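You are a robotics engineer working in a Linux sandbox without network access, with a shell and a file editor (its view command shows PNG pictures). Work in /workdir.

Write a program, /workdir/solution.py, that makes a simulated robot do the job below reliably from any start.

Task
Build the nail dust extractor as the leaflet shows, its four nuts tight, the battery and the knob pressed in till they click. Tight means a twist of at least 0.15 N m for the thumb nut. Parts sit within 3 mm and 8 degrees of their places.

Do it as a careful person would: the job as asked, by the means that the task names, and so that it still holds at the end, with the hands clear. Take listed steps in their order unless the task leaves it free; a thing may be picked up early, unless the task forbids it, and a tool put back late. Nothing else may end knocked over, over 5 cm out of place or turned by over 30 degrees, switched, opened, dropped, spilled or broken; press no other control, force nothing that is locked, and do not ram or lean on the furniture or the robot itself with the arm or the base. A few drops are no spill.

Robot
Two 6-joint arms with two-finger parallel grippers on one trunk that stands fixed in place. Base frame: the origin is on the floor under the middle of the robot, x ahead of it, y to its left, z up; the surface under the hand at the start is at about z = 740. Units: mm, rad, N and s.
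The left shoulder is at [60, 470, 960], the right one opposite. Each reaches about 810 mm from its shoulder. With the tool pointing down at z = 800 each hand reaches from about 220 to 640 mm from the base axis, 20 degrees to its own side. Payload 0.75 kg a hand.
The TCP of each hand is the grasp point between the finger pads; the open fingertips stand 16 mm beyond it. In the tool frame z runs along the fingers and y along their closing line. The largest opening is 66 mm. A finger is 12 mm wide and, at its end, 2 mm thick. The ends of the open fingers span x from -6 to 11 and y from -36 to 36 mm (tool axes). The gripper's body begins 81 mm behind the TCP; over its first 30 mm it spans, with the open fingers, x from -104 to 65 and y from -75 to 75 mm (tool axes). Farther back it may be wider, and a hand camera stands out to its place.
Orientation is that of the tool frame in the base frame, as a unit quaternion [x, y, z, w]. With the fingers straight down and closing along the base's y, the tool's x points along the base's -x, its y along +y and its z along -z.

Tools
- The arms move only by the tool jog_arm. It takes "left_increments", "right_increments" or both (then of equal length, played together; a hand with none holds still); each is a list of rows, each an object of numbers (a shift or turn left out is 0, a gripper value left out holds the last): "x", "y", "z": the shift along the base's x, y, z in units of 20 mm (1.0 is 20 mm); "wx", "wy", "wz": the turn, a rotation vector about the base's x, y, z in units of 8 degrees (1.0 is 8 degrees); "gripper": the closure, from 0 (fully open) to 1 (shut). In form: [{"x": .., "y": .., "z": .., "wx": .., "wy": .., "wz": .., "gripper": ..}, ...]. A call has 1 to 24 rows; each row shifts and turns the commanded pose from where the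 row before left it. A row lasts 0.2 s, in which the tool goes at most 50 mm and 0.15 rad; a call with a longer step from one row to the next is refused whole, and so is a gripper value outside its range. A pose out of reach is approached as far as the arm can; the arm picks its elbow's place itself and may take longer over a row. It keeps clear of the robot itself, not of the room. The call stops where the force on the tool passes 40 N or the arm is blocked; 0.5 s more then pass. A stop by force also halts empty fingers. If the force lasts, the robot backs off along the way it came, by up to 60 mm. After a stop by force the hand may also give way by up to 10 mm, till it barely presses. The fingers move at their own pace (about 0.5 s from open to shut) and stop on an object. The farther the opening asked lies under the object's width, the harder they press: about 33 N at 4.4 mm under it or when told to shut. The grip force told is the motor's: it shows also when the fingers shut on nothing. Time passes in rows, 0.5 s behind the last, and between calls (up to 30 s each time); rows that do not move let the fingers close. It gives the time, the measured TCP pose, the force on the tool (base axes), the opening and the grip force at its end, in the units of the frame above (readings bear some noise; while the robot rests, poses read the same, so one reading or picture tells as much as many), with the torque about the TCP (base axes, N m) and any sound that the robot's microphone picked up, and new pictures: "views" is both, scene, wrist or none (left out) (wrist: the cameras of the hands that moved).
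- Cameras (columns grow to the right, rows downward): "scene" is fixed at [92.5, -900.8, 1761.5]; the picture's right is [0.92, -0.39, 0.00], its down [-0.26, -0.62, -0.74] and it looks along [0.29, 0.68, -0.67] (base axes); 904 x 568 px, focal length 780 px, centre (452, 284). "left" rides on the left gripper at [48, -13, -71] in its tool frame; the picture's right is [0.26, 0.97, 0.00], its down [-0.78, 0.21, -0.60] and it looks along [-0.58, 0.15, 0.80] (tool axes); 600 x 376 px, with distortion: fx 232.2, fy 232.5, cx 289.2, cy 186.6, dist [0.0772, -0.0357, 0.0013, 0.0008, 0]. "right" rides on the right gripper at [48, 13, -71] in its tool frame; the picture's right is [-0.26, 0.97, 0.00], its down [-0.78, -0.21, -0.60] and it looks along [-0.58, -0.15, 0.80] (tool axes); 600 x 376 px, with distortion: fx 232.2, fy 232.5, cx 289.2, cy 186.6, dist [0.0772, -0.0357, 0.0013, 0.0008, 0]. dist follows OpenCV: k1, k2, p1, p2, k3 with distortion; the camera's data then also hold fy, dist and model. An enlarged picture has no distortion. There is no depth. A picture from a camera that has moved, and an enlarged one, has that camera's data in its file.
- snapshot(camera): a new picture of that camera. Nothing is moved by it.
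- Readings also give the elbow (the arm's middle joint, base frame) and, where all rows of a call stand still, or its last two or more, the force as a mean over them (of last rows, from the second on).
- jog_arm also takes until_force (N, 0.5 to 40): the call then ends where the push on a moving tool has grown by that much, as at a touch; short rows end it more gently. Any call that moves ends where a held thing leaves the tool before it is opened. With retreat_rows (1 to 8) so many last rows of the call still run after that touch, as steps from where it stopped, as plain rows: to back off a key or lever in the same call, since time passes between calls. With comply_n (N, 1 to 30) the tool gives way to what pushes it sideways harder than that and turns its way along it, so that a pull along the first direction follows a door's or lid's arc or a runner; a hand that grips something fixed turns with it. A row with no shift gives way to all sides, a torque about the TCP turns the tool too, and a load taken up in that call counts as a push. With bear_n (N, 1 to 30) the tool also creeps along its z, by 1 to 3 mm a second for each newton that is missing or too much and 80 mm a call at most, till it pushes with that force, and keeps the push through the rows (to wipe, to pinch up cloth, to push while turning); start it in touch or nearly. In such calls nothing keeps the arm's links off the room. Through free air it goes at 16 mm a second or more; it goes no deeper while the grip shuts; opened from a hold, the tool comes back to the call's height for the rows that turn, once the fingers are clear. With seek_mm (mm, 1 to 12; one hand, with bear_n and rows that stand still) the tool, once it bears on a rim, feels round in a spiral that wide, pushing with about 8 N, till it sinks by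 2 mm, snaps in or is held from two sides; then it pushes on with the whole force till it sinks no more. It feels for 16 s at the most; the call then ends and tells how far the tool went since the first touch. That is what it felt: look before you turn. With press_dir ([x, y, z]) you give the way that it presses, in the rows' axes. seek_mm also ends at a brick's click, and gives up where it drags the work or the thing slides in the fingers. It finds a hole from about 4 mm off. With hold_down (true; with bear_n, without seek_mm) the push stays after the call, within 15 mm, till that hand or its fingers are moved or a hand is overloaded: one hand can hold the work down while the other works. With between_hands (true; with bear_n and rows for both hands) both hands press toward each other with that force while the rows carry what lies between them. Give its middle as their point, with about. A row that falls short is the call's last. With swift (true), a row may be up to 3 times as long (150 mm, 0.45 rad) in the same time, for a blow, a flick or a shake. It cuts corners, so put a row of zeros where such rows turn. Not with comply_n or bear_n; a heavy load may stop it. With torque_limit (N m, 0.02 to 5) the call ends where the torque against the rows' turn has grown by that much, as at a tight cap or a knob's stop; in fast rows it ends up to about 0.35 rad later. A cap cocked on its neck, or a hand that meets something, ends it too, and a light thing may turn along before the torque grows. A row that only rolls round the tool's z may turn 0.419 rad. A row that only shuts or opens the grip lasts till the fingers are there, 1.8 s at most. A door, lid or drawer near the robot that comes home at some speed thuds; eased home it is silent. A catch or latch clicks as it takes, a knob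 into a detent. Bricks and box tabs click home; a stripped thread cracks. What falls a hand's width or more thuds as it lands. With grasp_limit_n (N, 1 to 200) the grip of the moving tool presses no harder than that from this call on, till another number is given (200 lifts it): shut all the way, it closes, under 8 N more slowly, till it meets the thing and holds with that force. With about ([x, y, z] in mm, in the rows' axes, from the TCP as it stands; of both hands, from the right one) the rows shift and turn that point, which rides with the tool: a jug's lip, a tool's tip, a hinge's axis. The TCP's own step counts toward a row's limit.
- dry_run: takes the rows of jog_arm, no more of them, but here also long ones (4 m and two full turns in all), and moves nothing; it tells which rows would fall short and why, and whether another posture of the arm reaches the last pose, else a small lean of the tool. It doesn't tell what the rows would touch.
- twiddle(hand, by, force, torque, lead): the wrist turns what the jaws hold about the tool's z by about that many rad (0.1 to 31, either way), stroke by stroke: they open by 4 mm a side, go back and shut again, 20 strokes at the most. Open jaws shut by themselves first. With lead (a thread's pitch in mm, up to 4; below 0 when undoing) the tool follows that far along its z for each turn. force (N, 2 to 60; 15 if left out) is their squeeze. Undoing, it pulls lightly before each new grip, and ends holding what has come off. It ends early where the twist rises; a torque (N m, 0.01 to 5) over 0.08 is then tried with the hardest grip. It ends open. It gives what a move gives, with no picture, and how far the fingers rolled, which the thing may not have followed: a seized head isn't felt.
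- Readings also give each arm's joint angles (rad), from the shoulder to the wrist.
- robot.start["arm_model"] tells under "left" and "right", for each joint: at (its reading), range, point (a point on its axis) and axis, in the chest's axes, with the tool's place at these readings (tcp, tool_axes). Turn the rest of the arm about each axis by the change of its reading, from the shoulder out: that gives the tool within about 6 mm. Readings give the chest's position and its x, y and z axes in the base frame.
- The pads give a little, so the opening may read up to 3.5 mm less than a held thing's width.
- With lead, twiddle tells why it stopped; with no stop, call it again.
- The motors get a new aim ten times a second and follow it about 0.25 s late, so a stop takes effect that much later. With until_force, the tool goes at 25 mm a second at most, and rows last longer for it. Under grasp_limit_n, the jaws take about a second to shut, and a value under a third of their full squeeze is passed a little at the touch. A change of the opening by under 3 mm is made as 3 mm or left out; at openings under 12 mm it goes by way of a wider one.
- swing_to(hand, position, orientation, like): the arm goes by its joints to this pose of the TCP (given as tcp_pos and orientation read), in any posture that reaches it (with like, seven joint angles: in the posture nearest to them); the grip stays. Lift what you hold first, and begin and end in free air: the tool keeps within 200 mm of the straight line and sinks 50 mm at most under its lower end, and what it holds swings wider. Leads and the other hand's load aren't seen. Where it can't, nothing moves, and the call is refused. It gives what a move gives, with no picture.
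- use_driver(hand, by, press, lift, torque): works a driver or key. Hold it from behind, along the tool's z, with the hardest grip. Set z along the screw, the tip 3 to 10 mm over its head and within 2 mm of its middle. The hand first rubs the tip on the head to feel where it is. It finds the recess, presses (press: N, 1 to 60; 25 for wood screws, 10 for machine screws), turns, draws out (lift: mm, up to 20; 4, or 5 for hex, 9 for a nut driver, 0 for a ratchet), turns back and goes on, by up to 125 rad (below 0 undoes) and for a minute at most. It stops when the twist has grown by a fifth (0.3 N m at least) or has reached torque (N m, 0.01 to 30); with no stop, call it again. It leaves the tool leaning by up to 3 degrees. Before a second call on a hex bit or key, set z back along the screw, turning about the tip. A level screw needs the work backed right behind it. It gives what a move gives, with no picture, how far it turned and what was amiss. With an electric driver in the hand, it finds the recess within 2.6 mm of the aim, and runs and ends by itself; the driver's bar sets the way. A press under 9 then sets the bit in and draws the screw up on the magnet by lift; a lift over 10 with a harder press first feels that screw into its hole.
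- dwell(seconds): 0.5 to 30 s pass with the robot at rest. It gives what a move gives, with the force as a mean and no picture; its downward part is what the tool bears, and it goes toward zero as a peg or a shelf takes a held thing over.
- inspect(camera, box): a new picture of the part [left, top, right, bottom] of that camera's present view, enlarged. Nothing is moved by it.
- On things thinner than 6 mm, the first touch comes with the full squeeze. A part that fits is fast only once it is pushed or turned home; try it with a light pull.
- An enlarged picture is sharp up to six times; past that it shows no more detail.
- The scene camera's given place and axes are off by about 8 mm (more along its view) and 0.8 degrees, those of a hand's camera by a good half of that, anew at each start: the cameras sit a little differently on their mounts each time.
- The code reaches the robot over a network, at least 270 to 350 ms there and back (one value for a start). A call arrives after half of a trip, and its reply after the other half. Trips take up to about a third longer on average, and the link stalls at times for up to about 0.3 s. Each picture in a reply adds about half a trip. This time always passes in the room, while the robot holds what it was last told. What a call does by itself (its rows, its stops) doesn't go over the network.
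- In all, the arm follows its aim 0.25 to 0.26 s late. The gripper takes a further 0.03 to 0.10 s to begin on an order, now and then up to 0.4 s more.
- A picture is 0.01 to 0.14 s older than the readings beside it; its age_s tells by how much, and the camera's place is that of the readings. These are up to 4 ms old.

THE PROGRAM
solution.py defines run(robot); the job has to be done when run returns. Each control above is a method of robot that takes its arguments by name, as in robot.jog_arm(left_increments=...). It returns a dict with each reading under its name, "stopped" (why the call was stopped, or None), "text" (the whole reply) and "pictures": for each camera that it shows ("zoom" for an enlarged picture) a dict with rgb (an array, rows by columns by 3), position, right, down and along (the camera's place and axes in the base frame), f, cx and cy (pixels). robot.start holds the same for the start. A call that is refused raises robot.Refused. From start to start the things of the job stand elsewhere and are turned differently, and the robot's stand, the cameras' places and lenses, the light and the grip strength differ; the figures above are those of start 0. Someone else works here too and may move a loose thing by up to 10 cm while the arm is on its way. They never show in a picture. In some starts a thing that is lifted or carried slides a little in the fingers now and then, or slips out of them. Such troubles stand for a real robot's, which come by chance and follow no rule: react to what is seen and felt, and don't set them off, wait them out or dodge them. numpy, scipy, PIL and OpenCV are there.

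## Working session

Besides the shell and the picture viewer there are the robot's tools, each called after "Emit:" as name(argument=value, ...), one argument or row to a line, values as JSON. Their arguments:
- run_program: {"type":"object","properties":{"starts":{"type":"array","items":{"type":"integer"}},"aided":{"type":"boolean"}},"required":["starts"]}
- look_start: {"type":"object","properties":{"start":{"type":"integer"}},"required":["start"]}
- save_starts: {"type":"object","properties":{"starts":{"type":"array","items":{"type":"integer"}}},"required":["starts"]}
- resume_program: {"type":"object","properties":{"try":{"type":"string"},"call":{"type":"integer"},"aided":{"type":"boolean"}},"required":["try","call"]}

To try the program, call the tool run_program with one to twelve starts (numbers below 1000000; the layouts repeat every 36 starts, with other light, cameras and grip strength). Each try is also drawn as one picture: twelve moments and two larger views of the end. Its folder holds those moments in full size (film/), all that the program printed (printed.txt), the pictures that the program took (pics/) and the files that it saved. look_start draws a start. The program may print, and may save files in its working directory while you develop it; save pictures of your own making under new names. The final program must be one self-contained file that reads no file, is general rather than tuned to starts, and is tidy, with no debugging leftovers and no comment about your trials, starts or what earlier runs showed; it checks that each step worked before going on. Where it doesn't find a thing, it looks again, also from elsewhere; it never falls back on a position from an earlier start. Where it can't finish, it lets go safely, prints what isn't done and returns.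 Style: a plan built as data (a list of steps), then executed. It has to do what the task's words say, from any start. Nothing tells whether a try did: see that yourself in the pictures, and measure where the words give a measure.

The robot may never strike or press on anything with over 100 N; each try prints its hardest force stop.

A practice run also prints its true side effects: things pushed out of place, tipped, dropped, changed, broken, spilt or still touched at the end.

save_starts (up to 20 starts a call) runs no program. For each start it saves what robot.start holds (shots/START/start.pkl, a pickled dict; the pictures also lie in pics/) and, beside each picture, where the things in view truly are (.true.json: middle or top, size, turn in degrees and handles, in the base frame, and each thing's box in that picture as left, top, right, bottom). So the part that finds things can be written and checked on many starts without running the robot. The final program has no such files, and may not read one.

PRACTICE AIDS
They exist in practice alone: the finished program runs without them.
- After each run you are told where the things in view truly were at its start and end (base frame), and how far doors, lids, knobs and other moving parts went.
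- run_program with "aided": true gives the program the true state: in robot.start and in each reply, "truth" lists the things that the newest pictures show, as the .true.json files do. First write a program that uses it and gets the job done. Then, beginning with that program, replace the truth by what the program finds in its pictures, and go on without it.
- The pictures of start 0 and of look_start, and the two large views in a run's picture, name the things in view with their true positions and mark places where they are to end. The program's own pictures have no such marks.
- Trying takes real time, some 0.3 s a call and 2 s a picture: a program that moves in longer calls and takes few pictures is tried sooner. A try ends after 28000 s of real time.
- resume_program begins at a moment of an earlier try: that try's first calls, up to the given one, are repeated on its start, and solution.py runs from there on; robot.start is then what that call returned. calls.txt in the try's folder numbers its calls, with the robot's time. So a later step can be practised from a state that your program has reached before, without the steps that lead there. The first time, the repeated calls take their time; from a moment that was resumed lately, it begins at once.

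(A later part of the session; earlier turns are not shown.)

View /workdir/out/leaflet.png

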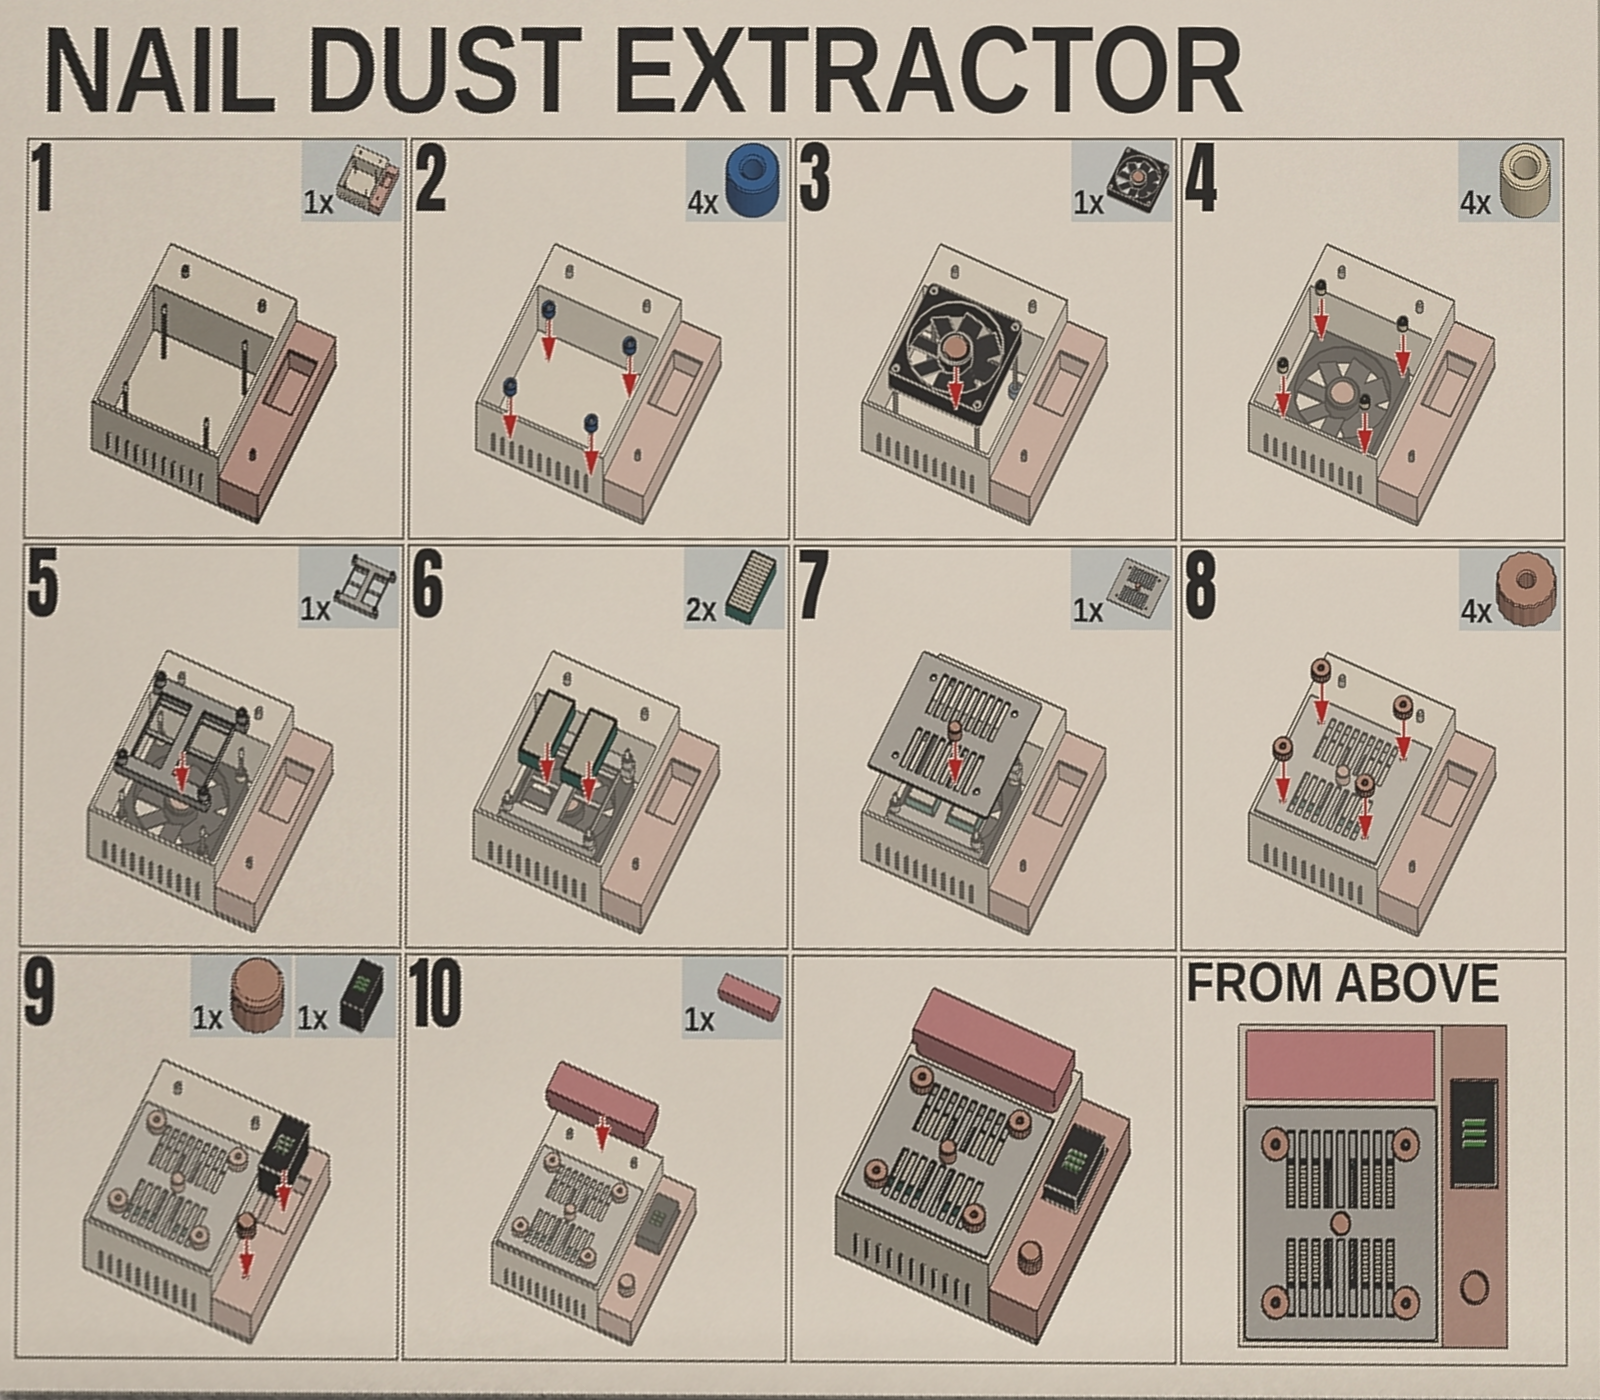

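View /workdir/out/all0.png

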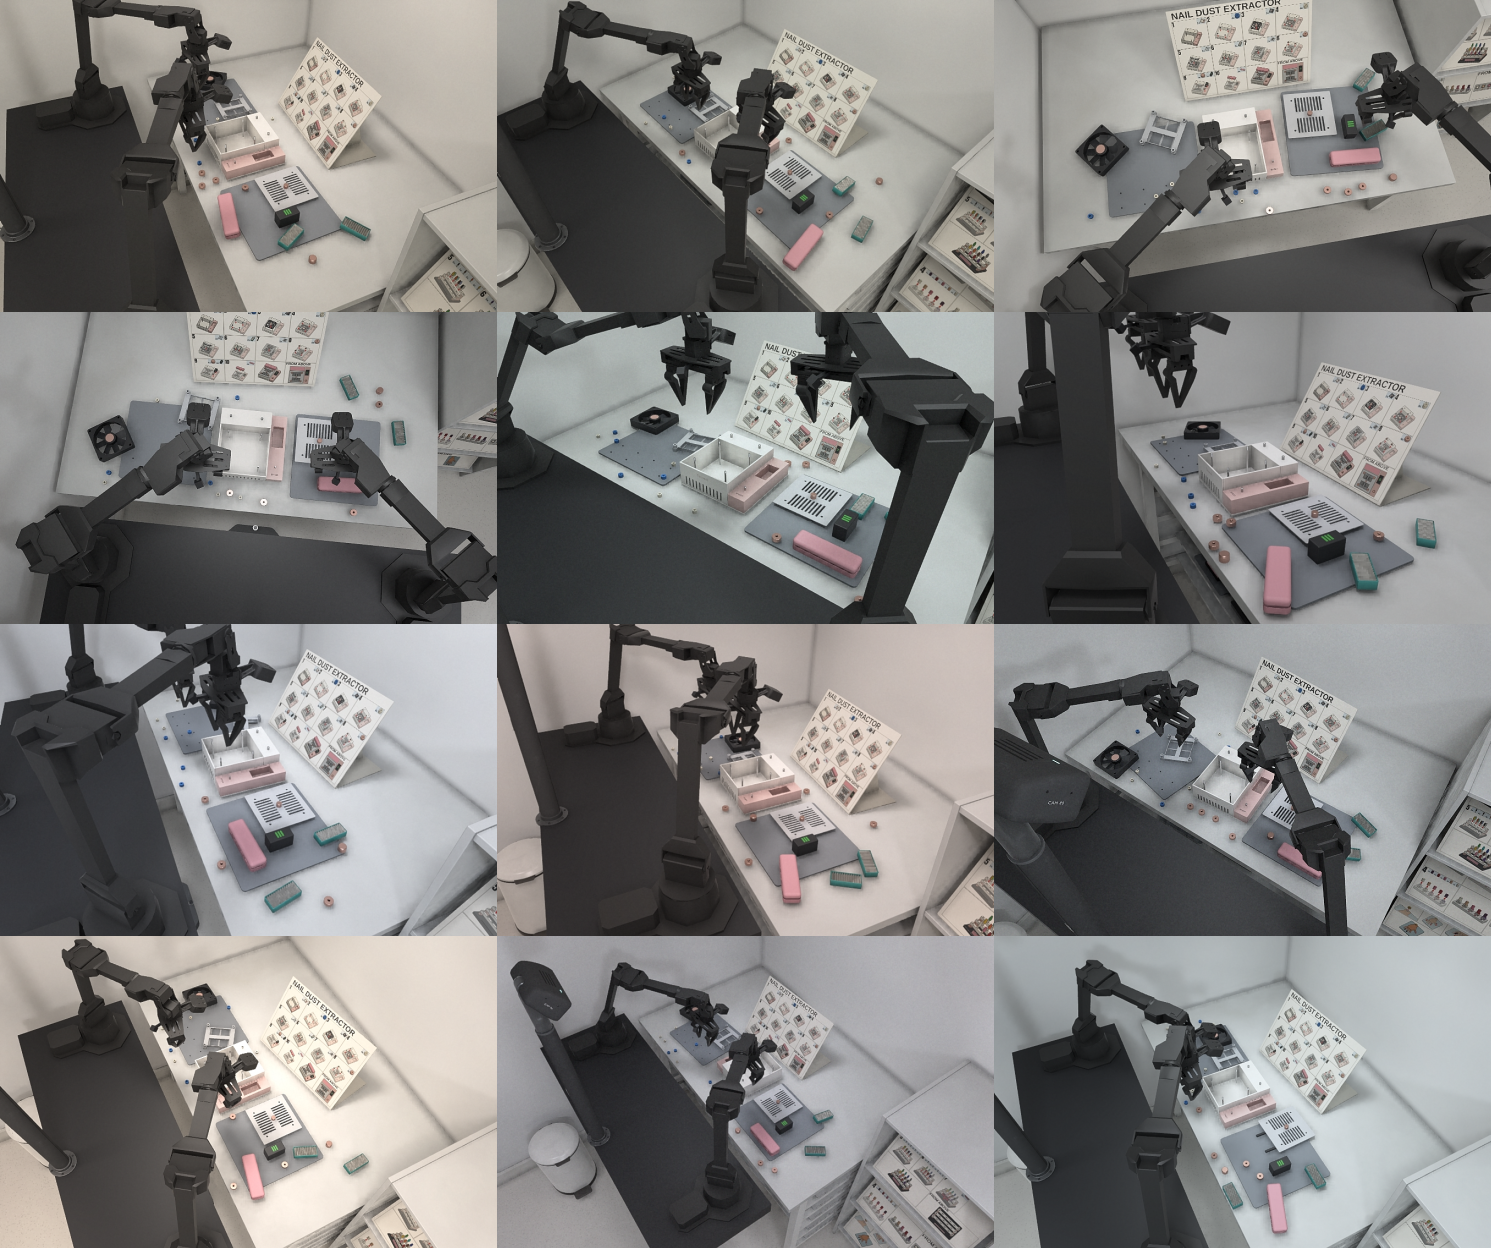

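```bash
cd /workdir; cat > dev/lay.py <<'E'
import json,numpy as np,cv2,pickle,collections
S=collections.defaultdict(list)
for i in range(36):
    T={}
    for c in ('scene','left','right'):
        for t in json.load(open(f'shots/{i}/pics/000_{c}.true.json'))['things']:
            T[(t['name'],tuple(t['centre']))]=t
    d=pickle.load(open(f'shots/{i}/start.pkl','rb'))
    h=[t for t in T.values() if 'housing' in t['name']][0]
    p=d['pictures']['scene']
    print(i,len(T),h['centre'],h['yaw'],'cam',p['position'].round(),round(p['f']),'|',d['pictures']['left']['f'],d['pictures']['left']['cx'],d['pictures']['left']['cy'],d['pictures']['right']['f'], d['chest position'], d['arm_model']['left']['point'][1], d['left_tcp_pos'],d['right_tcp_pos'])
    for t in T.values(): S[t['name']].append(t['centre']+[t['yaw'],t['tilt']]+t['size']+t['foot_top_z']+[i])
np.set_printoptions(suppress=True,linewidth=200)
for n,v in S.items():
    v=np.array(v); print(n,len(v)); print('  min',v.min(0)); print('  max',v.max(0))
    if n in('filter cassette','wrist rest','extractor fan','filter frame','extractor grille'): print('  yaw',v[:,3].astype(int).tolist()); print('  tilt',v[:,4].astype(int).tolist())
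    else: print('  tilt',[(int(a[-1]),int(a[4])) for a in v if a[4]>0])
pickle.dump(dict(S),open('out/S.pkl','wb'))
im=np.full((700,1500,3),255,np.uint8)
col={'fan damper':(255,0,0),'frame spacer':(0,200,200),'thumb nut':(0,80,200),'extractor fan':(0,0,0),'filter frame':(128,128,128),'filter cassette':(128,160,0),'extractor grille':(0,200,0),'wrist rest':(200,100,255),'extractor housing':(0,0,255)}
for n,v in S.items():
    for a in v: cv2.circle(im,(int(800-a[1]),int(850-a[0])),4,col.get(n,(255,0,255)),-1)
for x in range(200,900,100): cv2.line(im,(0,850-x),(1500,850-x),(200,200,200)); cv2.putText(im,str(x),(0,850-x),0,.5,(0,0,0))
for y in range(-700,900,100): cv2.line(im,(800-y,0),(800-y,700),(200,200,200)); cv2.putText(im,str(y),(800-y,690),0,.5,(0,0,0))
cv2.imwrite('out/lay.png',im)
E
python3 dev/lay.py
```

```text
0 16 [511.0, 155.0, 784.0] -89.0 cam [  92. -901. 1762.] 780 | 232.2 289.2 186.6 232.2 [-0.1, 0.0, 960.0] [60.0, 470.0, 0.0] [368.3, 198.4, 1044.1] [281.6, -69.1, 1048.6]
1 16 [460.0, 0.0, 784.0] -90.0 cam [-221. -828. 1838.] 780 | 232.2 289.2 186.6 232.2 [0.1, -0.0, 960.2] [60.0, 470.0, 0.0] [345.5, 77.4, 976.9] [355.1, -220.6, 1025.1]
2 16 [510.0, 50.0, 784.0] -90.0 cam [  94.  113. 1942.] 730 | 232.2 289.2 186.6 232.2 [-0.0, -0.1, 959.9] [60.0, 470.0, 0.0] [327.8, 134.4, 1041.1] [440.3, -283.9, 1019.1]
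3 16 [460.0, 50.0, 784.0] -90.0 cam [ 164.   44. 1933.] 677 | 232.2 289.2 186.6 232.2 [0.1, -0.1, 959.9] [60.0, 470.0, 0.0] [313.6, 165.0, 1102.9] [377.0, -180.1, 978.3]
4 16 [460.0, 50.0, 784.0] -90.0 cam [-287. -523. 1434.] 739 | 232.2 289.2 186.6 232.2 [0.1, 0.1, 959.9] [60.0, 470.0, 0.0] [289.3, 19.9, 1058.1] [326.3, -261.8, 1094.6]
5 16 [506.0, 42.0, 784.0] -91.0 cam [  41. -824. 1263.] 751 | 232.2 289.2 186.6 232.2 [-0.0, 0.1, 960.1] [60.0, 470.0, 0.0] [273.4, 96.8, 1072.7] [270.0, -105.1, 1059.8]
6 16 [475.0, -9.0, 784.0] -93.0 cam [ 161. -831. 1485.] 635 | 232.2 289.2 186.6 232.2 [-0.1, -0.0, 960.1] [60.0, 470.0, 0.0] [338.0, 105.9, 976.9] [341.0, -242.9, 1073.0]
7 16 [460.0, 0.0, 784.0] -90.0 cam [  -94. -1119.  1587.] 780 | 232.2 289.2 186.6 232.2 [-0.0, 0.1, 959.9] [60.0, 470.0, 0.0] [331.8, 124.1, 1014.3] [328.3, -134.0, 1053.3]
8 16 [469.0, 93.0, 784.0] -86.0 cam [-296. -437. 1969.] 780 | 232.2 289.2 186.6 232.2 [-0.1, -0.1, 959.9] [60.0, 470.0, 0.0] [296.7, 194.6, 1094.3] [345.9, -76.3, 1037.0]
9 16 [442.0, 97.0, 784.0] -89.0 cam [ 118. -695. 2098.] 761 | 232.2 289.2 186.6 232.2 [0.1, 0.1, 959.8] [60.0, 470.0, 0.0] [260.4, 128.9, 1085.8] [335.3, -111.9, 1015.5]
10 16 [502.0, -3.0, 784.0] 88.0 cam [ -248. -1054.  2246.] 780 | 232.2 289.2 186.6 232.2 [-0.1, 0.1, 959.9] [60.0, 470.0, 0.0] [342.5, 88.4, 978.8] [366.6, -200.6, 1002.0]
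11 16 [510.0, 50.0, 784.0] -90.0 cam [  98. -813. 1937.] 704 | 232.2 289.2 186.6 232.2 [0.0, 0.0, 960.0] [60.0, 470.0, 0.0] [337.2, 108.2, 977.4] [273.8, -95.8, 1086.4]
12 16 [513.0, 41.0, 784.0] -90.0 cam [ 108. -637. 1674.] 578 | 232.2 289.2 186.6 232.2 [-0.1, 0.0, 959.9] [60.0, 470.0, 0.0] [337.7, 107.6, 1035.3] [309.7, -171.8, 1102.3]
13 16 [460.0, 200.0, 784.0] -90.0 cam [-271. -385. 1442.] 780 | 232.2 289.2 186.6 232.2 [0.1, -0.1, 960.0] [60.0, 470.0, 0.0] [362.5, 209.3, 1051.2] [327.8, -134.0, 1028.1]
14 16 [467.0, -1.0, 784.0] -91.0 cam [  -6.  506. 1710.] 637 | 232.2 289.2 186.6 232.2 [0.1, 0.1, 960.0] [60.0, 470.0, 0.0] [328.5, 132.9, 1004.4] [316.8, -158.0, 1075.7]
15 16 [460.0, 200.0, 784.0] -90.0 cam [  -5. -294. 1772.] 762 | 232.2 289.2 186.6 232.2 [-0.0, -0.0, 959.9] [60.0, 470.0, 0.0] [336.4, 249.1, 1102.8] [346.4, -71.6, 975.9]
16 16 [505.0, 48.0, 784.0] -85.0 cam [  57. -215. 2226.] 780 | 232.2 289.2 186.6 232.2 [0.1, 0.0, 960.0] [60.0, 470.0, 0.0] [350.0, 52.4, 977.0] [331.6, -254.7, 1108.1]
17 16 [429.0, 7.0, 784.0] -90.0 cam [-116. -913. 1830.] 780 | 232.2 289.2 186.6 232.2 [-0.1, 0.0, 960.0] [60.0, 470.0, 0.0] [315.3, 161.8, 1097.9] [330.9, -126.0, 1014.4]
18 16 [504.0, 49.0, 784.0] -90.0 cam [ -94. -599. 2018.] 780 | 232.2 289.2 186.6 232.2 [0.0, 0.1, 960.1] [60.0, 470.0, 0.0] [274.8, 93.6, 1062.2] [330.2, -127.4, 1000.0]
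19 16 [513.0, 45.0, 784.0] -92.0 cam [ -14. -814. 1963.] 780 | 232.2 289.2 186.6 232.2 [-0.1, -0.0, 960.0] [60.0, 470.0, 0.0] [323.8, 143.5, 1020.4] [271.4, -102.2, 1064.0]
20 16 [454.0, -8.0, 784.0] -89.0 cam [   9.   21. 2259.] 780 | 232.2 289.2 186.6 232.2 [0.1, 0.0, 960.1] [60.0, 470.0, 0.0] [348.2, 232.2, 1072.3] [346.9, -70.8, 1007.4]
21 16 [516.0, 157.0, 784.0] -93.0 cam [ -43. -561. 1998.] 780 | 232.2 289.2 186.6 232.2 [-0.1, -0.0, 960.2] [60.0, 470.0, 0.0] [372.9, 190.4, 1020.9] [329.2, -130.8, 1040.6]
22 16 [468.0, 94.0, 784.0] -87.0 cam [-281. -449. 1464.] 780 | 232.2 289.2 186.6 232.2 [0.0, 0.0, 959.9] [60.0, 470.0, 0.0] [323.9, 143.0, 1025.6] [270.6, -104.9, 1089.2]
23 16 [500.0, 38.0, 784.0] -90.0 cam [ 207. -794. 1457.] 644 | 232.2 289.2 186.6 232.2 [0.1, -0.1, 960.1] [60.0, 470.0, 0.0] [341.4, 95.5, 1039.1] [386.8, -157.8, 976.7]
24 16 [451.0, 104.0, 784.0] -91.0 cam [ 362. -729. 1651.] 665 | 232.2 289.2 186.6 232.2 [-0.0, 0.1, 959.9] [60.0, 470.0, 0.0] [269.1, 108.7, 1061.2] [337.1, -106.7, 998.3]
25 16 [487.0, 3.0, 784.0] -92.0 cam [ 300. -883. 1500.] 693 | 232.2 289.2 186.6 232.2 [0.1, 0.1, 959.9] [60.0, 470.0, 0.0] [330.7, 127.9, 1052.2] [309.0, -173.4, 1084.7]
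26 16 [517.0, 9.0, 784.0] -90.0 cam [  36. -987. 1774.] 780 | 232.2 289.2 186.6 232.2 [0.0, 0.0, 960.0] [60.0, 470.0, 0.0] [287.5, 38.2, 1047.0] [440.0, -393.1, 1015.7]
27 16 [472.0, -9.0, 784.0] -93.0 cam [ 142. -904. 1453.] 659 | 232.2 289.2 186.6 232.2 [-0.1, 0.1, 960.0] [60.0, 470.0, 0.0] [342.8, 88.5, 1011.7] [262.2, -124.6, 1089.7]
28 16 [510.0, 150.0, 784.0] -90.0 cam [ 112. -454. 1788.] 767 | 232.2 289.2 186.6 232.2 [0.0, 0.1, 960.0] [60.0, 470.0, 0.0] [469.8, 357.8, 1002.3] [344.7, -78.1, 976.6]
29 16 [419.0, 52.0, 784.0] -92.0 cam [ 104. -630. 1710.] 643 | 232.2 289.2 186.6 232.2 [-0.1, 0.1, 959.9] [60.0, 470.0, 0.0] [336.7, 109.4, 977.3] [368.2, -198.6, 1044.3]
30 16 [517.0, 45.0, 784.0] -88.0 cam [  -4. -450. 1712.] 673 | 232.2 289.2 186.6 232.2 [-0.1, -0.2, 959.9] [60.0, 470.0, 0.0] [284.9, 55.8, 1046.4] [353.0, -224.6, 1012.6]
31 16 [462.0, 93.0, 784.0] -89.0 cam [ 154.   63. 1904.] 738 | 232.2 289.2 186.6 232.2 [0.0, 0.1, 960.0] [60.0, 470.0, 0.0] [396.8, 236.9, 1029.0] [272.5, -98.3, 1063.1]
32 16 [460.0, 50.0, 784.0] -90.0 cam [-257. -940. 1678.] 780 | 232.2 289.2 186.6 232.2 [-0.1, 0.0, 959.9] [60.0, 470.0, 0.0] [325.7, 139.5, 1012.4] [342.0, -90.9, 1017.6]
33 16 [477.0, -1.0, 784.0] -96.0 cam [ 174.  -25. 1945.] 755 | 232.2 289.2 186.6 232.2 [-0.0, 0.2, 960.1] [60.0, 470.0, 0.0] [351.6, 38.4, 976.3] [416.3, -423.3, 1072.5]
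34 16 [460.0, -11.0, 784.0] -88.0 cam [  10. -366. 2197.] 780 | 232.2 289.2 186.6 232.2 [-0.1, 0.2, 960.0] [60.0, 470.0, 0.0] [326.2, 138.1, 1009.9] [356.3, -219.1, 1031.0]
35 16 [453.0, -3.0, 784.0] -90.0 cam [ 118. -956. 1308.] 664 | 232.2 289.2 186.6 232.2 [-0.1, -0.0, 960.0] [60.0, 470.0, 0.0] [347.3, 67.3, 976.3] [347.8, -232.6, 1054.3]
extractor housing 36
  min [419. -11. 784. -96.   0. 216. 214.  89. 740. 829.   0.]
  max [517. 200. 784.  88.   0. 216. 214.  89. 740. 829.  35.]
  tilt []
fan damper 139
  min [ 259. -130.  745. -179.    0.   15.   14.   10.  737.  750.    0.]
  max [668. 697. 753. 179.  90.  15.  14.  10. 748. 758.  35.]
  tilt [(7, 90), (17, 90), (23, 90), (32, 90), (34, 90), (35, 90)]
frame spacer 137
  min [ 262.  -93.  745. -180.    0.   12.   11.   10.  740.  750.    0.]
  max [685. 644. 753. 174. 180.  12.  11.  10. 748. 758.  35.]
  tilt [(5, 180), (32, 90)]
extractor fan 36
  min [ 325.  337.  757. -180.    0.  120.  120.   25.  740.  773.    0.]
  max [700. 638. 760. 177.   6. 120. 120.  25. 748. 781.  35.]
  yaw [-126, -90, -141, 31, -176, 152, 56, -3, 177, -180, 12, -91, 34, 54, 113, 137, -80, -90, -90, 155, -92, 1, -13, -123, -90, 94, -167, 34, 8, 106, 62, -175, -166, 105, -19, -91]
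  tilt [0, 0, 5, 4, 0, 0, 0, 0, 5, 6, 5, 0, 0, 0, 0, 5, 0, 0, 0, 6, 6, 0, 4, 0, 0, 0, 0, 0, 5, 0, 0, 0, 4, 0, 6, 0]
filter frame 36
  min [ 446.  189.  759. -178.    0.  120.  120.   23.  748.  771.    0.]
  max [608. 407. 759. 179.   0. 120. 120.  23. 748. 771.  35.]
  yaw [-90, -90, 154, -8, 15, -89, -20, -178, 115, -121, -85, -91, -86, -89, 13, -125, -90, 17, -90, 4, -90, -106, -4, -91, -90, -90, 47, -91, -91, -90, -88, 179, 69, -90, -80, -91]
  tilt [0, 0, 0, 0, 0, 0, 0, 0, 0, 0, 0, 0, 0, 0, 0, 0, 0, 0, 0, 0, 0, 0, 0, 0, 0, 0, 0, 0, 0, 0, 0, 0, 0, 0, 0, 0]
filter cassette 72
  min [ 316. -540.  750. -179.    0.   36.   82.   20.  740.  760.    0.]
  max [731. -82. 758. 179.  17.  36.  82.  20. 748. 775.  35.]
  yaw [118, -144, 95, 105, -161, 43, 98, 117, -90, 52, -47, 149, -81, 92, -124, 160, -150, 162, 94, -113, 54, -97, -2, -179, 47, -157, 90, 76, -81, 179, -90, 113, -72, 77, -90, 52, -93, 23, -55, -8, -90, -1, -79, 178, -122, 17, -90, -39, -130, -139, -63, 169, -11, 8, 120, 27, -13, 23, 109, 12, 148, 23, 119, 145, 104, -116, -125, 174, -90, 10, 95, 101]
  tilt [0, 7, 10, 0, 0, 8, 0, 0, 0, 10, 0, 0, 0, 0, 0, 6, 7, 7, 0, 0, 0, 7, 0, 0, 0, 0, 17, 7, 0, 0, 0, 0, 9, 0, 0, 10, 0, 7, 0, 0, 0, 8, 0, 7, 0, 0, 0, 10, 0, 0, 0, 0, 0, 0, 0, 0, 0, 0, 0, 0, 0, 0, 0, 0, 0, 0, 7, 0, 0, 6, 0, 0]
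extractor grille 36
  min [ 488. -223.  763. -178.    0.  154.  154.   15.  756.  771.    0.]
  max [604.  -1. 763. 171.   0. 154. 154.  15. 756. 771.  35.]
  yaw [-88, -90, -95, -90, -90, -90, -90, -90, -90, -90, -90, -178, -90, 171, -90, 92, -90, -90, -93, -90, -90, -97, -90, -90, -90, -90, -90, -90, -90, -91, -90, -90, -90, -90, -90, -2]
  tilt [0, 0, 0, 0, 0, 0, 0, 0, 0, 0, 0, 0, 0, 0, 0, 0, 0, 0, 0, 0, 0, 0, 0, 0, 0, 0, 0, 0, 0, 0, 0, 0, 0, 0, 0, 0]
wrist rest 36
  min [ 295. -489.  755. -135.    0.  152.   46.   30.  740.  770.    0.]
  max [ 459. -106.  763.  136.   15.  152.   46.   30.  748.  786.   35.]
  yaw [-101, 10, -95, 93, -90, -123, 92, 66, -90, -103, -90, -111, -39, 90, -94, 80, -90, 74, -135, -87, -32, -70, -90, -87, -90, 7, -90, -90, -90, 64, -47, 77, -87, 136, -58, -89]
  tilt [9, 9, 0, 0, 0, 0, 0, 0, 0, 0, 0, 4, 0, 0, 5, 0, 0, 4, 0, 6, 6, 0, 0, 0, 0, 12, 0, 0, 0, 4, 0, 0, 0, 0, 0, 15]
thumb nut 48
  min [ 262. -504.  747. -166.    0.   22.   21.   14.  740.  754.    0.]
  max [626. 141. 755. 176.   0.  22.  21.  14. 748. 762.  35.]
  tilt []
```

View /workdir/out/lay.png

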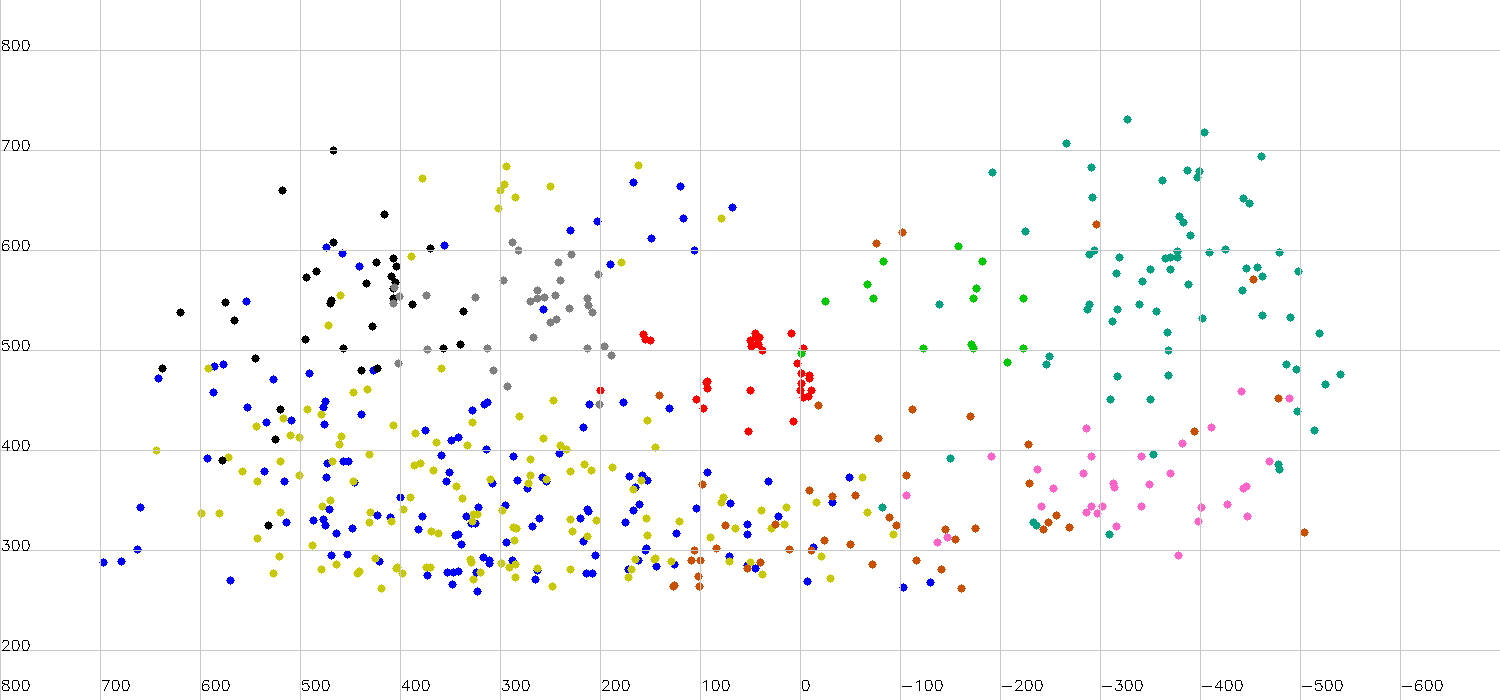

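View /workdir/out/all1.png

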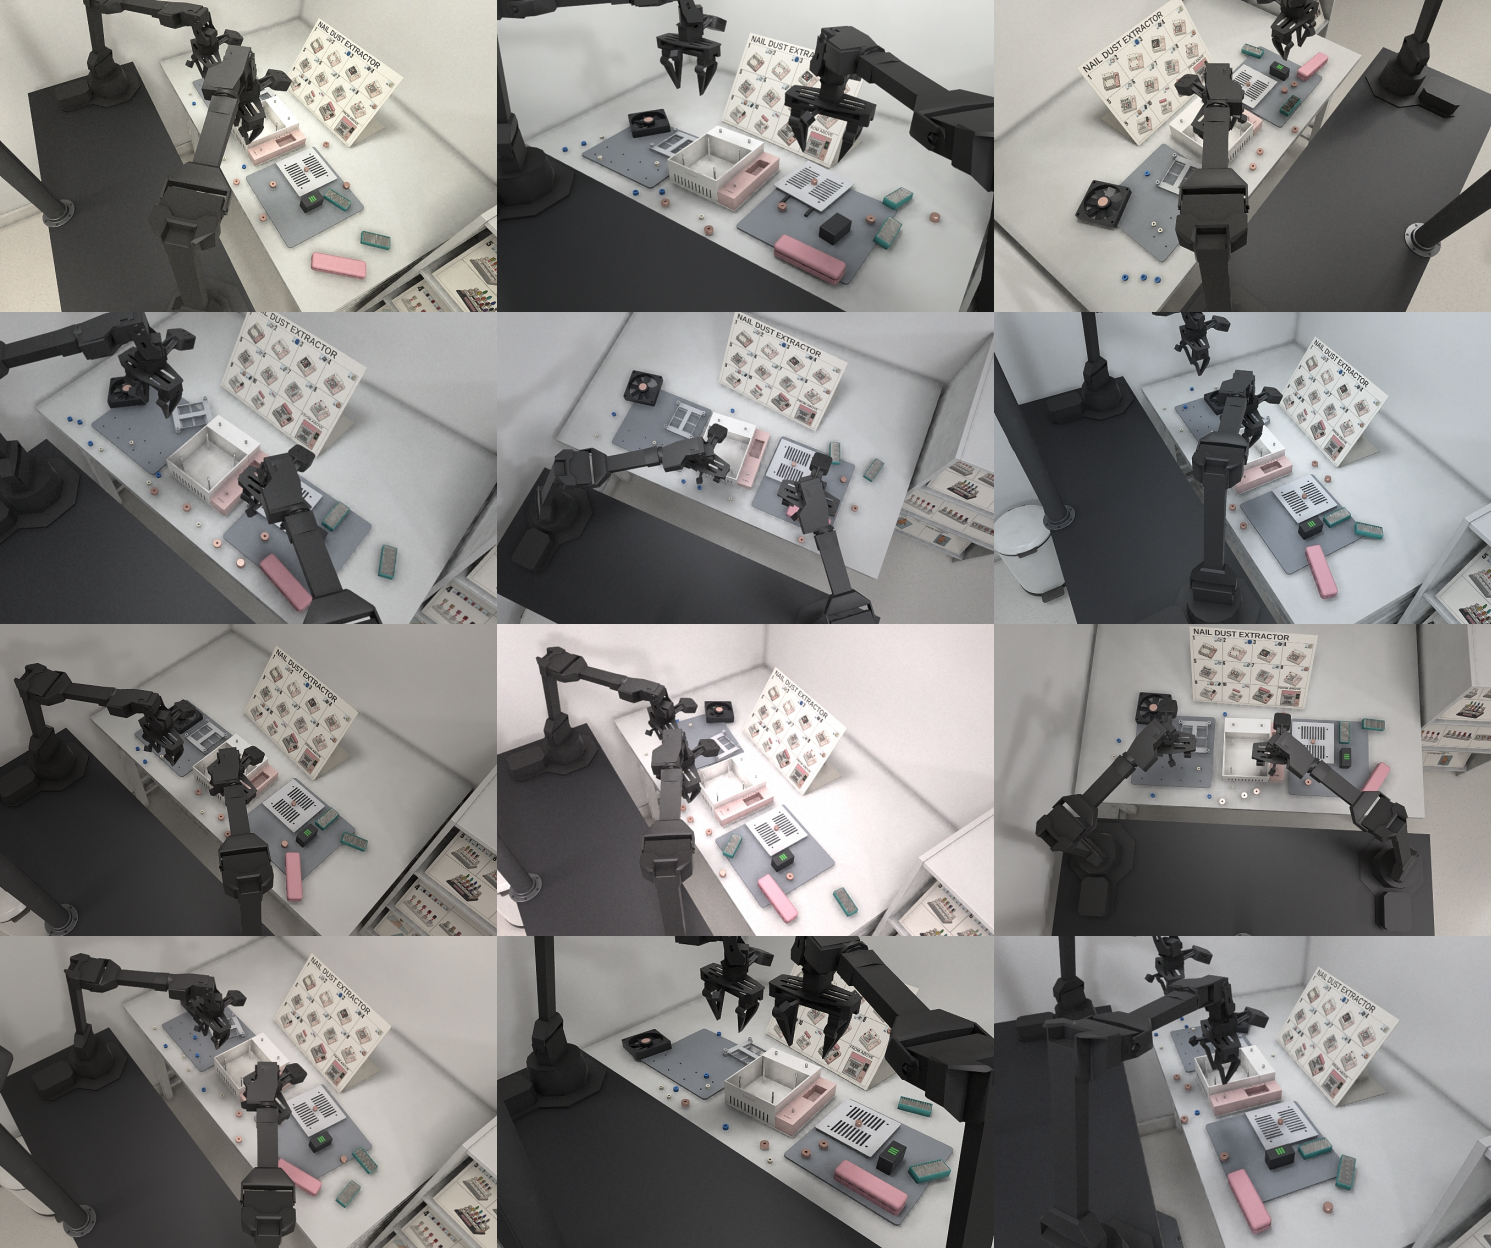

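View /workdir/out/all2.png

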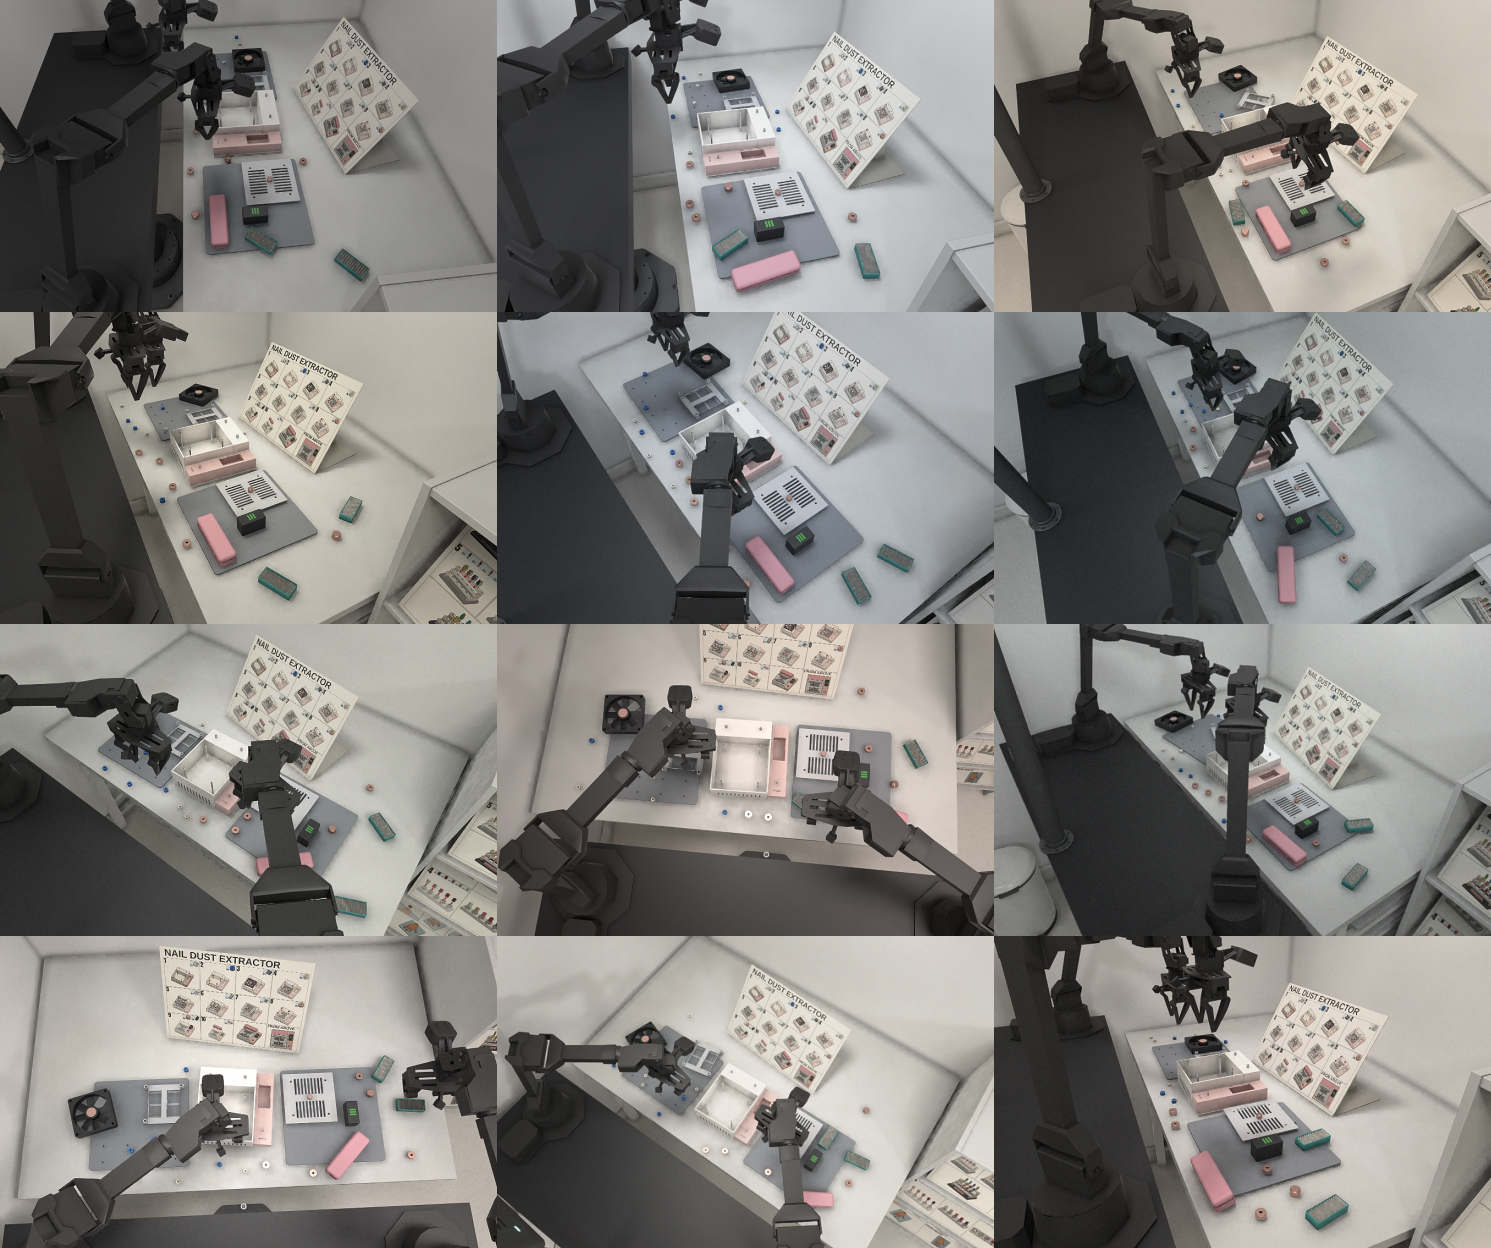

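```bash
cd /workdir
cat > solution.py <<'E'
import numpy as np, time
from scipy.spatial.transform import Rotation as Rot
def run(robot):
    def show(tag,r,h='left'):
        print(tag,r['time'],r[h+'_tcp_pos'],np.round(r[h+'_orientation'],4).tolist(),r[h+'_ft_force'],r[h+'_ft_torque'],r[h+'_finger_gap'],r['stopped'])
    r=robot.jog_arm(left_increments=[{}]); print(r['text']); print([k for k in r])
    show('z',r)
    for i in range(3):
        r=robot.jog_arm(left_increments=[{}]); show('zero',r)
    r=robot.jog_arm(left_increments=[{'x':1,'z':-1}]*4); show('x+80 z-80',r)
    r=robot.dwell(seconds=1); show('dwell',r)
    for i in range(3):
        r=robot.jog_arm(left_increments=[{}]); show('zero',r)
    for ax in 'xyz':
        for s in (1,-1):
            for i in range(8):
                r=robot.jog_arm(left_increments=[{ax:s*0.05}]); show(f'{ax} {s}',r)
    r=robot.snapshot(camera='left')
    r=robot.jog_arm(left_increments=[{'gripper':0.5}]); show('g.5',r)
    r=robot.snapshot(camera='left')
    r=robot.jog_arm(left_increments=[{'gripper':0.8}]); show('g.8',r)
    r=robot.snapshot(camera='left')
    r=robot.jog_arm(left_increments=[{'gripper':1}]); show('g1',r)
    r=robot.snapshot(camera='left'); print(r['text'])
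    r=robot.inspect(camera='left',box=[200,50,400,250]); print(r['text'])
    r=robot.dry_run(left_increments=[{'x':15}]); print(r)
    r=robot.swing_to(hand='left',position=[480,180,900],orientation=[0,1,0,0]); show('swing',r); print(r['text'])
    r=robot.snapshot(camera='left')
    r=robot.snapshot(camera='scene')
E
```

```text
(no output)
```

Emit:
run_program(
  starts=[0],
)

```text
start 0: the program ran to its end; ended at 73 s after 69 calls; force stops 0; side effects: none; picture: runs/004_start0/film.png
truly, at the start (base frame, mm): extractor housing middle [511.0, 155.0, 784.0], turned -89.0 degrees; fan damper middle [341.0, 471.0, 745.0], turned 39.0 degrees; frame spacer middle [684.0, 294.0, 745.0], turned -134.0 degrees; fan damper middle [413.0, 342.0, 753.0], turned -103.0 degrees; frame spacer middle [642.0, 302.0, 745.0], turned -24.0 degrees; fan damper middle [346.0, 161.0, 745.0], turned 131.0 degrees; frame spacer middle [424.0, 544.0, 753.0], turned -102.0 degrees; fan damper middle [370.0, 283.0, 745.0], turned 19.0 degrees; frame spacer middle [482.0, 359.0, 753.0], turned -69.0 degrees; extractor fan middle [538.0, 620.0, 760.0], turned -126.0 degrees; filter frame middle [563.0, 406.0, 759.0], turned -90.0 degrees; filter cassette middle [494.0, -249.0, 758.0], turned 118.0 degrees; filter cassette middle [683.0, -291.0, 755.0], turned -144.0 degrees; extractor grille middle [566.0, -67.0, 763.0], turned -88.0 degrees; wrist rest middle [355.0, -106.0, 761.0], turned -101.0 degrees; thumb nut middle [445.0, -18.0, 755.0], turned 148.0 degrees
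truly, at the end (base frame, mm): extractor housing middle [511.0, 155.0, 784.0], turned -89.0 degrees; fan damper middle [341.0, 471.0, 745.0], turned 39.0 degrees; frame spacer middle [684.0, 294.0, 745.0], turned -134.0 degrees; fan damper middle [413.0, 342.0, 753.0], turned -103.0 degrees; fan damper middle [346.0, 161.0, 745.0], turned 131.0 degrees; frame spacer middle [424.0, 544.0, 753.0], turned -102.0 degrees; fan damper middle [370.0, 283.0, 745.0], turned 19.0 degrees; frame spacer middle [482.0, 359.0, 753.0], turned -69.0 degrees; extractor fan middle [538.0, 620.0, 760.0], turned -126.0 degrees; filter frame middle [563.0, 406.0, 759.0], turned -90.0 degrees; filter cassette middle [494.0, -249.0, 758.0], turned 118.0 degrees; filter cassette middle [683.0, -291.0, 755.0], turned -144.0 degrees; extractor grille middle [566.0, -67.0, 763.0], turned -88.0 degrees; wrist rest middle [355.0, -106.0, 761.0], turned -101.0 degrees; thumb nut middle [445.0, -18.0, 755.0], turned 148.0 degrees; thumb nut middle [370.0, 56.0, 747.0], turned -100.0 degrees
2] 66.1 None
z 1 54.3 [446.4, 200.3, 963.4] [0.001, 1.0, 0.007, -0.011] [-4.7, 3.8, -5.3] [-0.18, -0.26, -0.01] 66.1 None
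z -1 55.5 [447.0, 200.2, 964.4] [0.001, 1.0, 0.006, -0.01] [-4.3, 2.9, -2.9] [-0.09, -0.14, 0.0] 66.1 None
z -1 56.5 [447.1, 200.1, 964.6] [0.001, 1.0, 0.006, -0.009] [1.1, -0.7, 0.1] [0.11, 0.17, 0.0] 66.1 None
z -1 57.6 [447.3, 200.0, 964.7] [0.001, 1.0, 0.005, -0.009] [4.5, -2.7, 1.6] [0.18, 0.26, -0.03] 66.1 None
z -1 58.7 [447.6, 199.7, 964.4] [0.001, 1.0, 0.005, -0.009] [3.7, -2.4, 2.0] [0.15, 0.29, -0.06] 66.1 None
z -1 59.8 [448.0, 199.6, 963.9] [0.001, 1.0, 0.004, -0.008] [7.5, -4.5, 3.0] [0.2, 0.26, 0.01] 66.1 None
z -1 61.0 [448.1, 199.5, 963.5] [0.001, 1.0, 0.004, -0.007] [6.1, -4.5, 2.5] [0.19, 0.27, -0.01] 66.1 None
z -1 62.1 [448.0, 199.5, 962.8] [0.001, 1.0, 0.004, -0.007] [6.7, -5.1, 3.1] [0.14, 0.19, 0.01] 66.1 None
z -1 63.1 [448.2, 199.4, 962.5] [0.001, 1.0, 0.003, -0.006] [6.8, -4.3, 4.1] [0.13, 0.25, 0.0] 66.1 None
g.5 65.0 [448.2, 199.3, 961.6] [0.0, 1.0, 0.004, -0.004] [6.3, -3.3, 2.0] [0.13, 0.28, -0.03] 32.9 None
g.8 66.6 [448.3, 199.0, 961.1] [0.0, 1.0, 0.004, -0.004] [6.8, -5.5, 4.2] [0.23, 0.25, -0.03] 12.9 None
g1 68.4 [447.3, 198.8, 961.0] [0.0, 1.0, 0.003, -0.006] [-3.6, 2.2, -1.7] [-0.15, -0.32, -0.02] 0.0 None
taken
1.91 times; it has an f, cx and cy of its own
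{'stopped': None, 'text': 'left hand would fall short: row 1 (row 1: the arm is stretched; short by 187.0 mm and 0.0 rad; no clear posture reaches the last pose from here)', 'left hand would fall short': 'row 1 (row 1: the arm is stretched; short by 187.0 mm and 0.0 rad; no clear posture reaches the last pose from here)', 'pictures': {}}
swing 71.3 [474.8, 182.3, 894.0] [-0.001, 1.0, 0.007, -0.011] [-11.0, 7.0, -0.4] [0.14, 0.28, 0.01] 0.0 None
time: 71.3
left_tcp_pos: [474.8, 182.3, 894.0]
left_orientation: [-0.001, 1.0, 0.007, -0.011]
left_ft_force: [-11.0, 7.0, -0.4]
left_ft_torque: [0.14, 0.28, 0.01]
left_finger_gap: 0.0
left_grasp_force: 26.4
left_joint angles: [0.606, 0.607, 0.0, 1.227, 0.002, 1.332, 0.606]
left_elbow: [241.0, 345.0, 1172.0]
right_tcp_pos: [281.9, -68.9, 1048.9]
right_orientation: [-0.001, 1.0, -0.005, -0.003]
right_ft_force: [3.8, 6.5, 5.1]
right_ft_torque: [-0.23, 0.15, 0.01]
right_finger_gap: 66.1
right_grasp_force: 0.1
right_joint angles: [1.065, 0.363, 0.0, 1.112, 0.002, 1.679, 1.063]
right_elbow: [138.9, -327.8, 1219.0]
chest position: [-0.1, 0.0, 960.0]
chest axes: [[1.0, 0.0, 0.0], [0.0, 1.0, 0.0], [0.0, 0.0, 1.0]]
```

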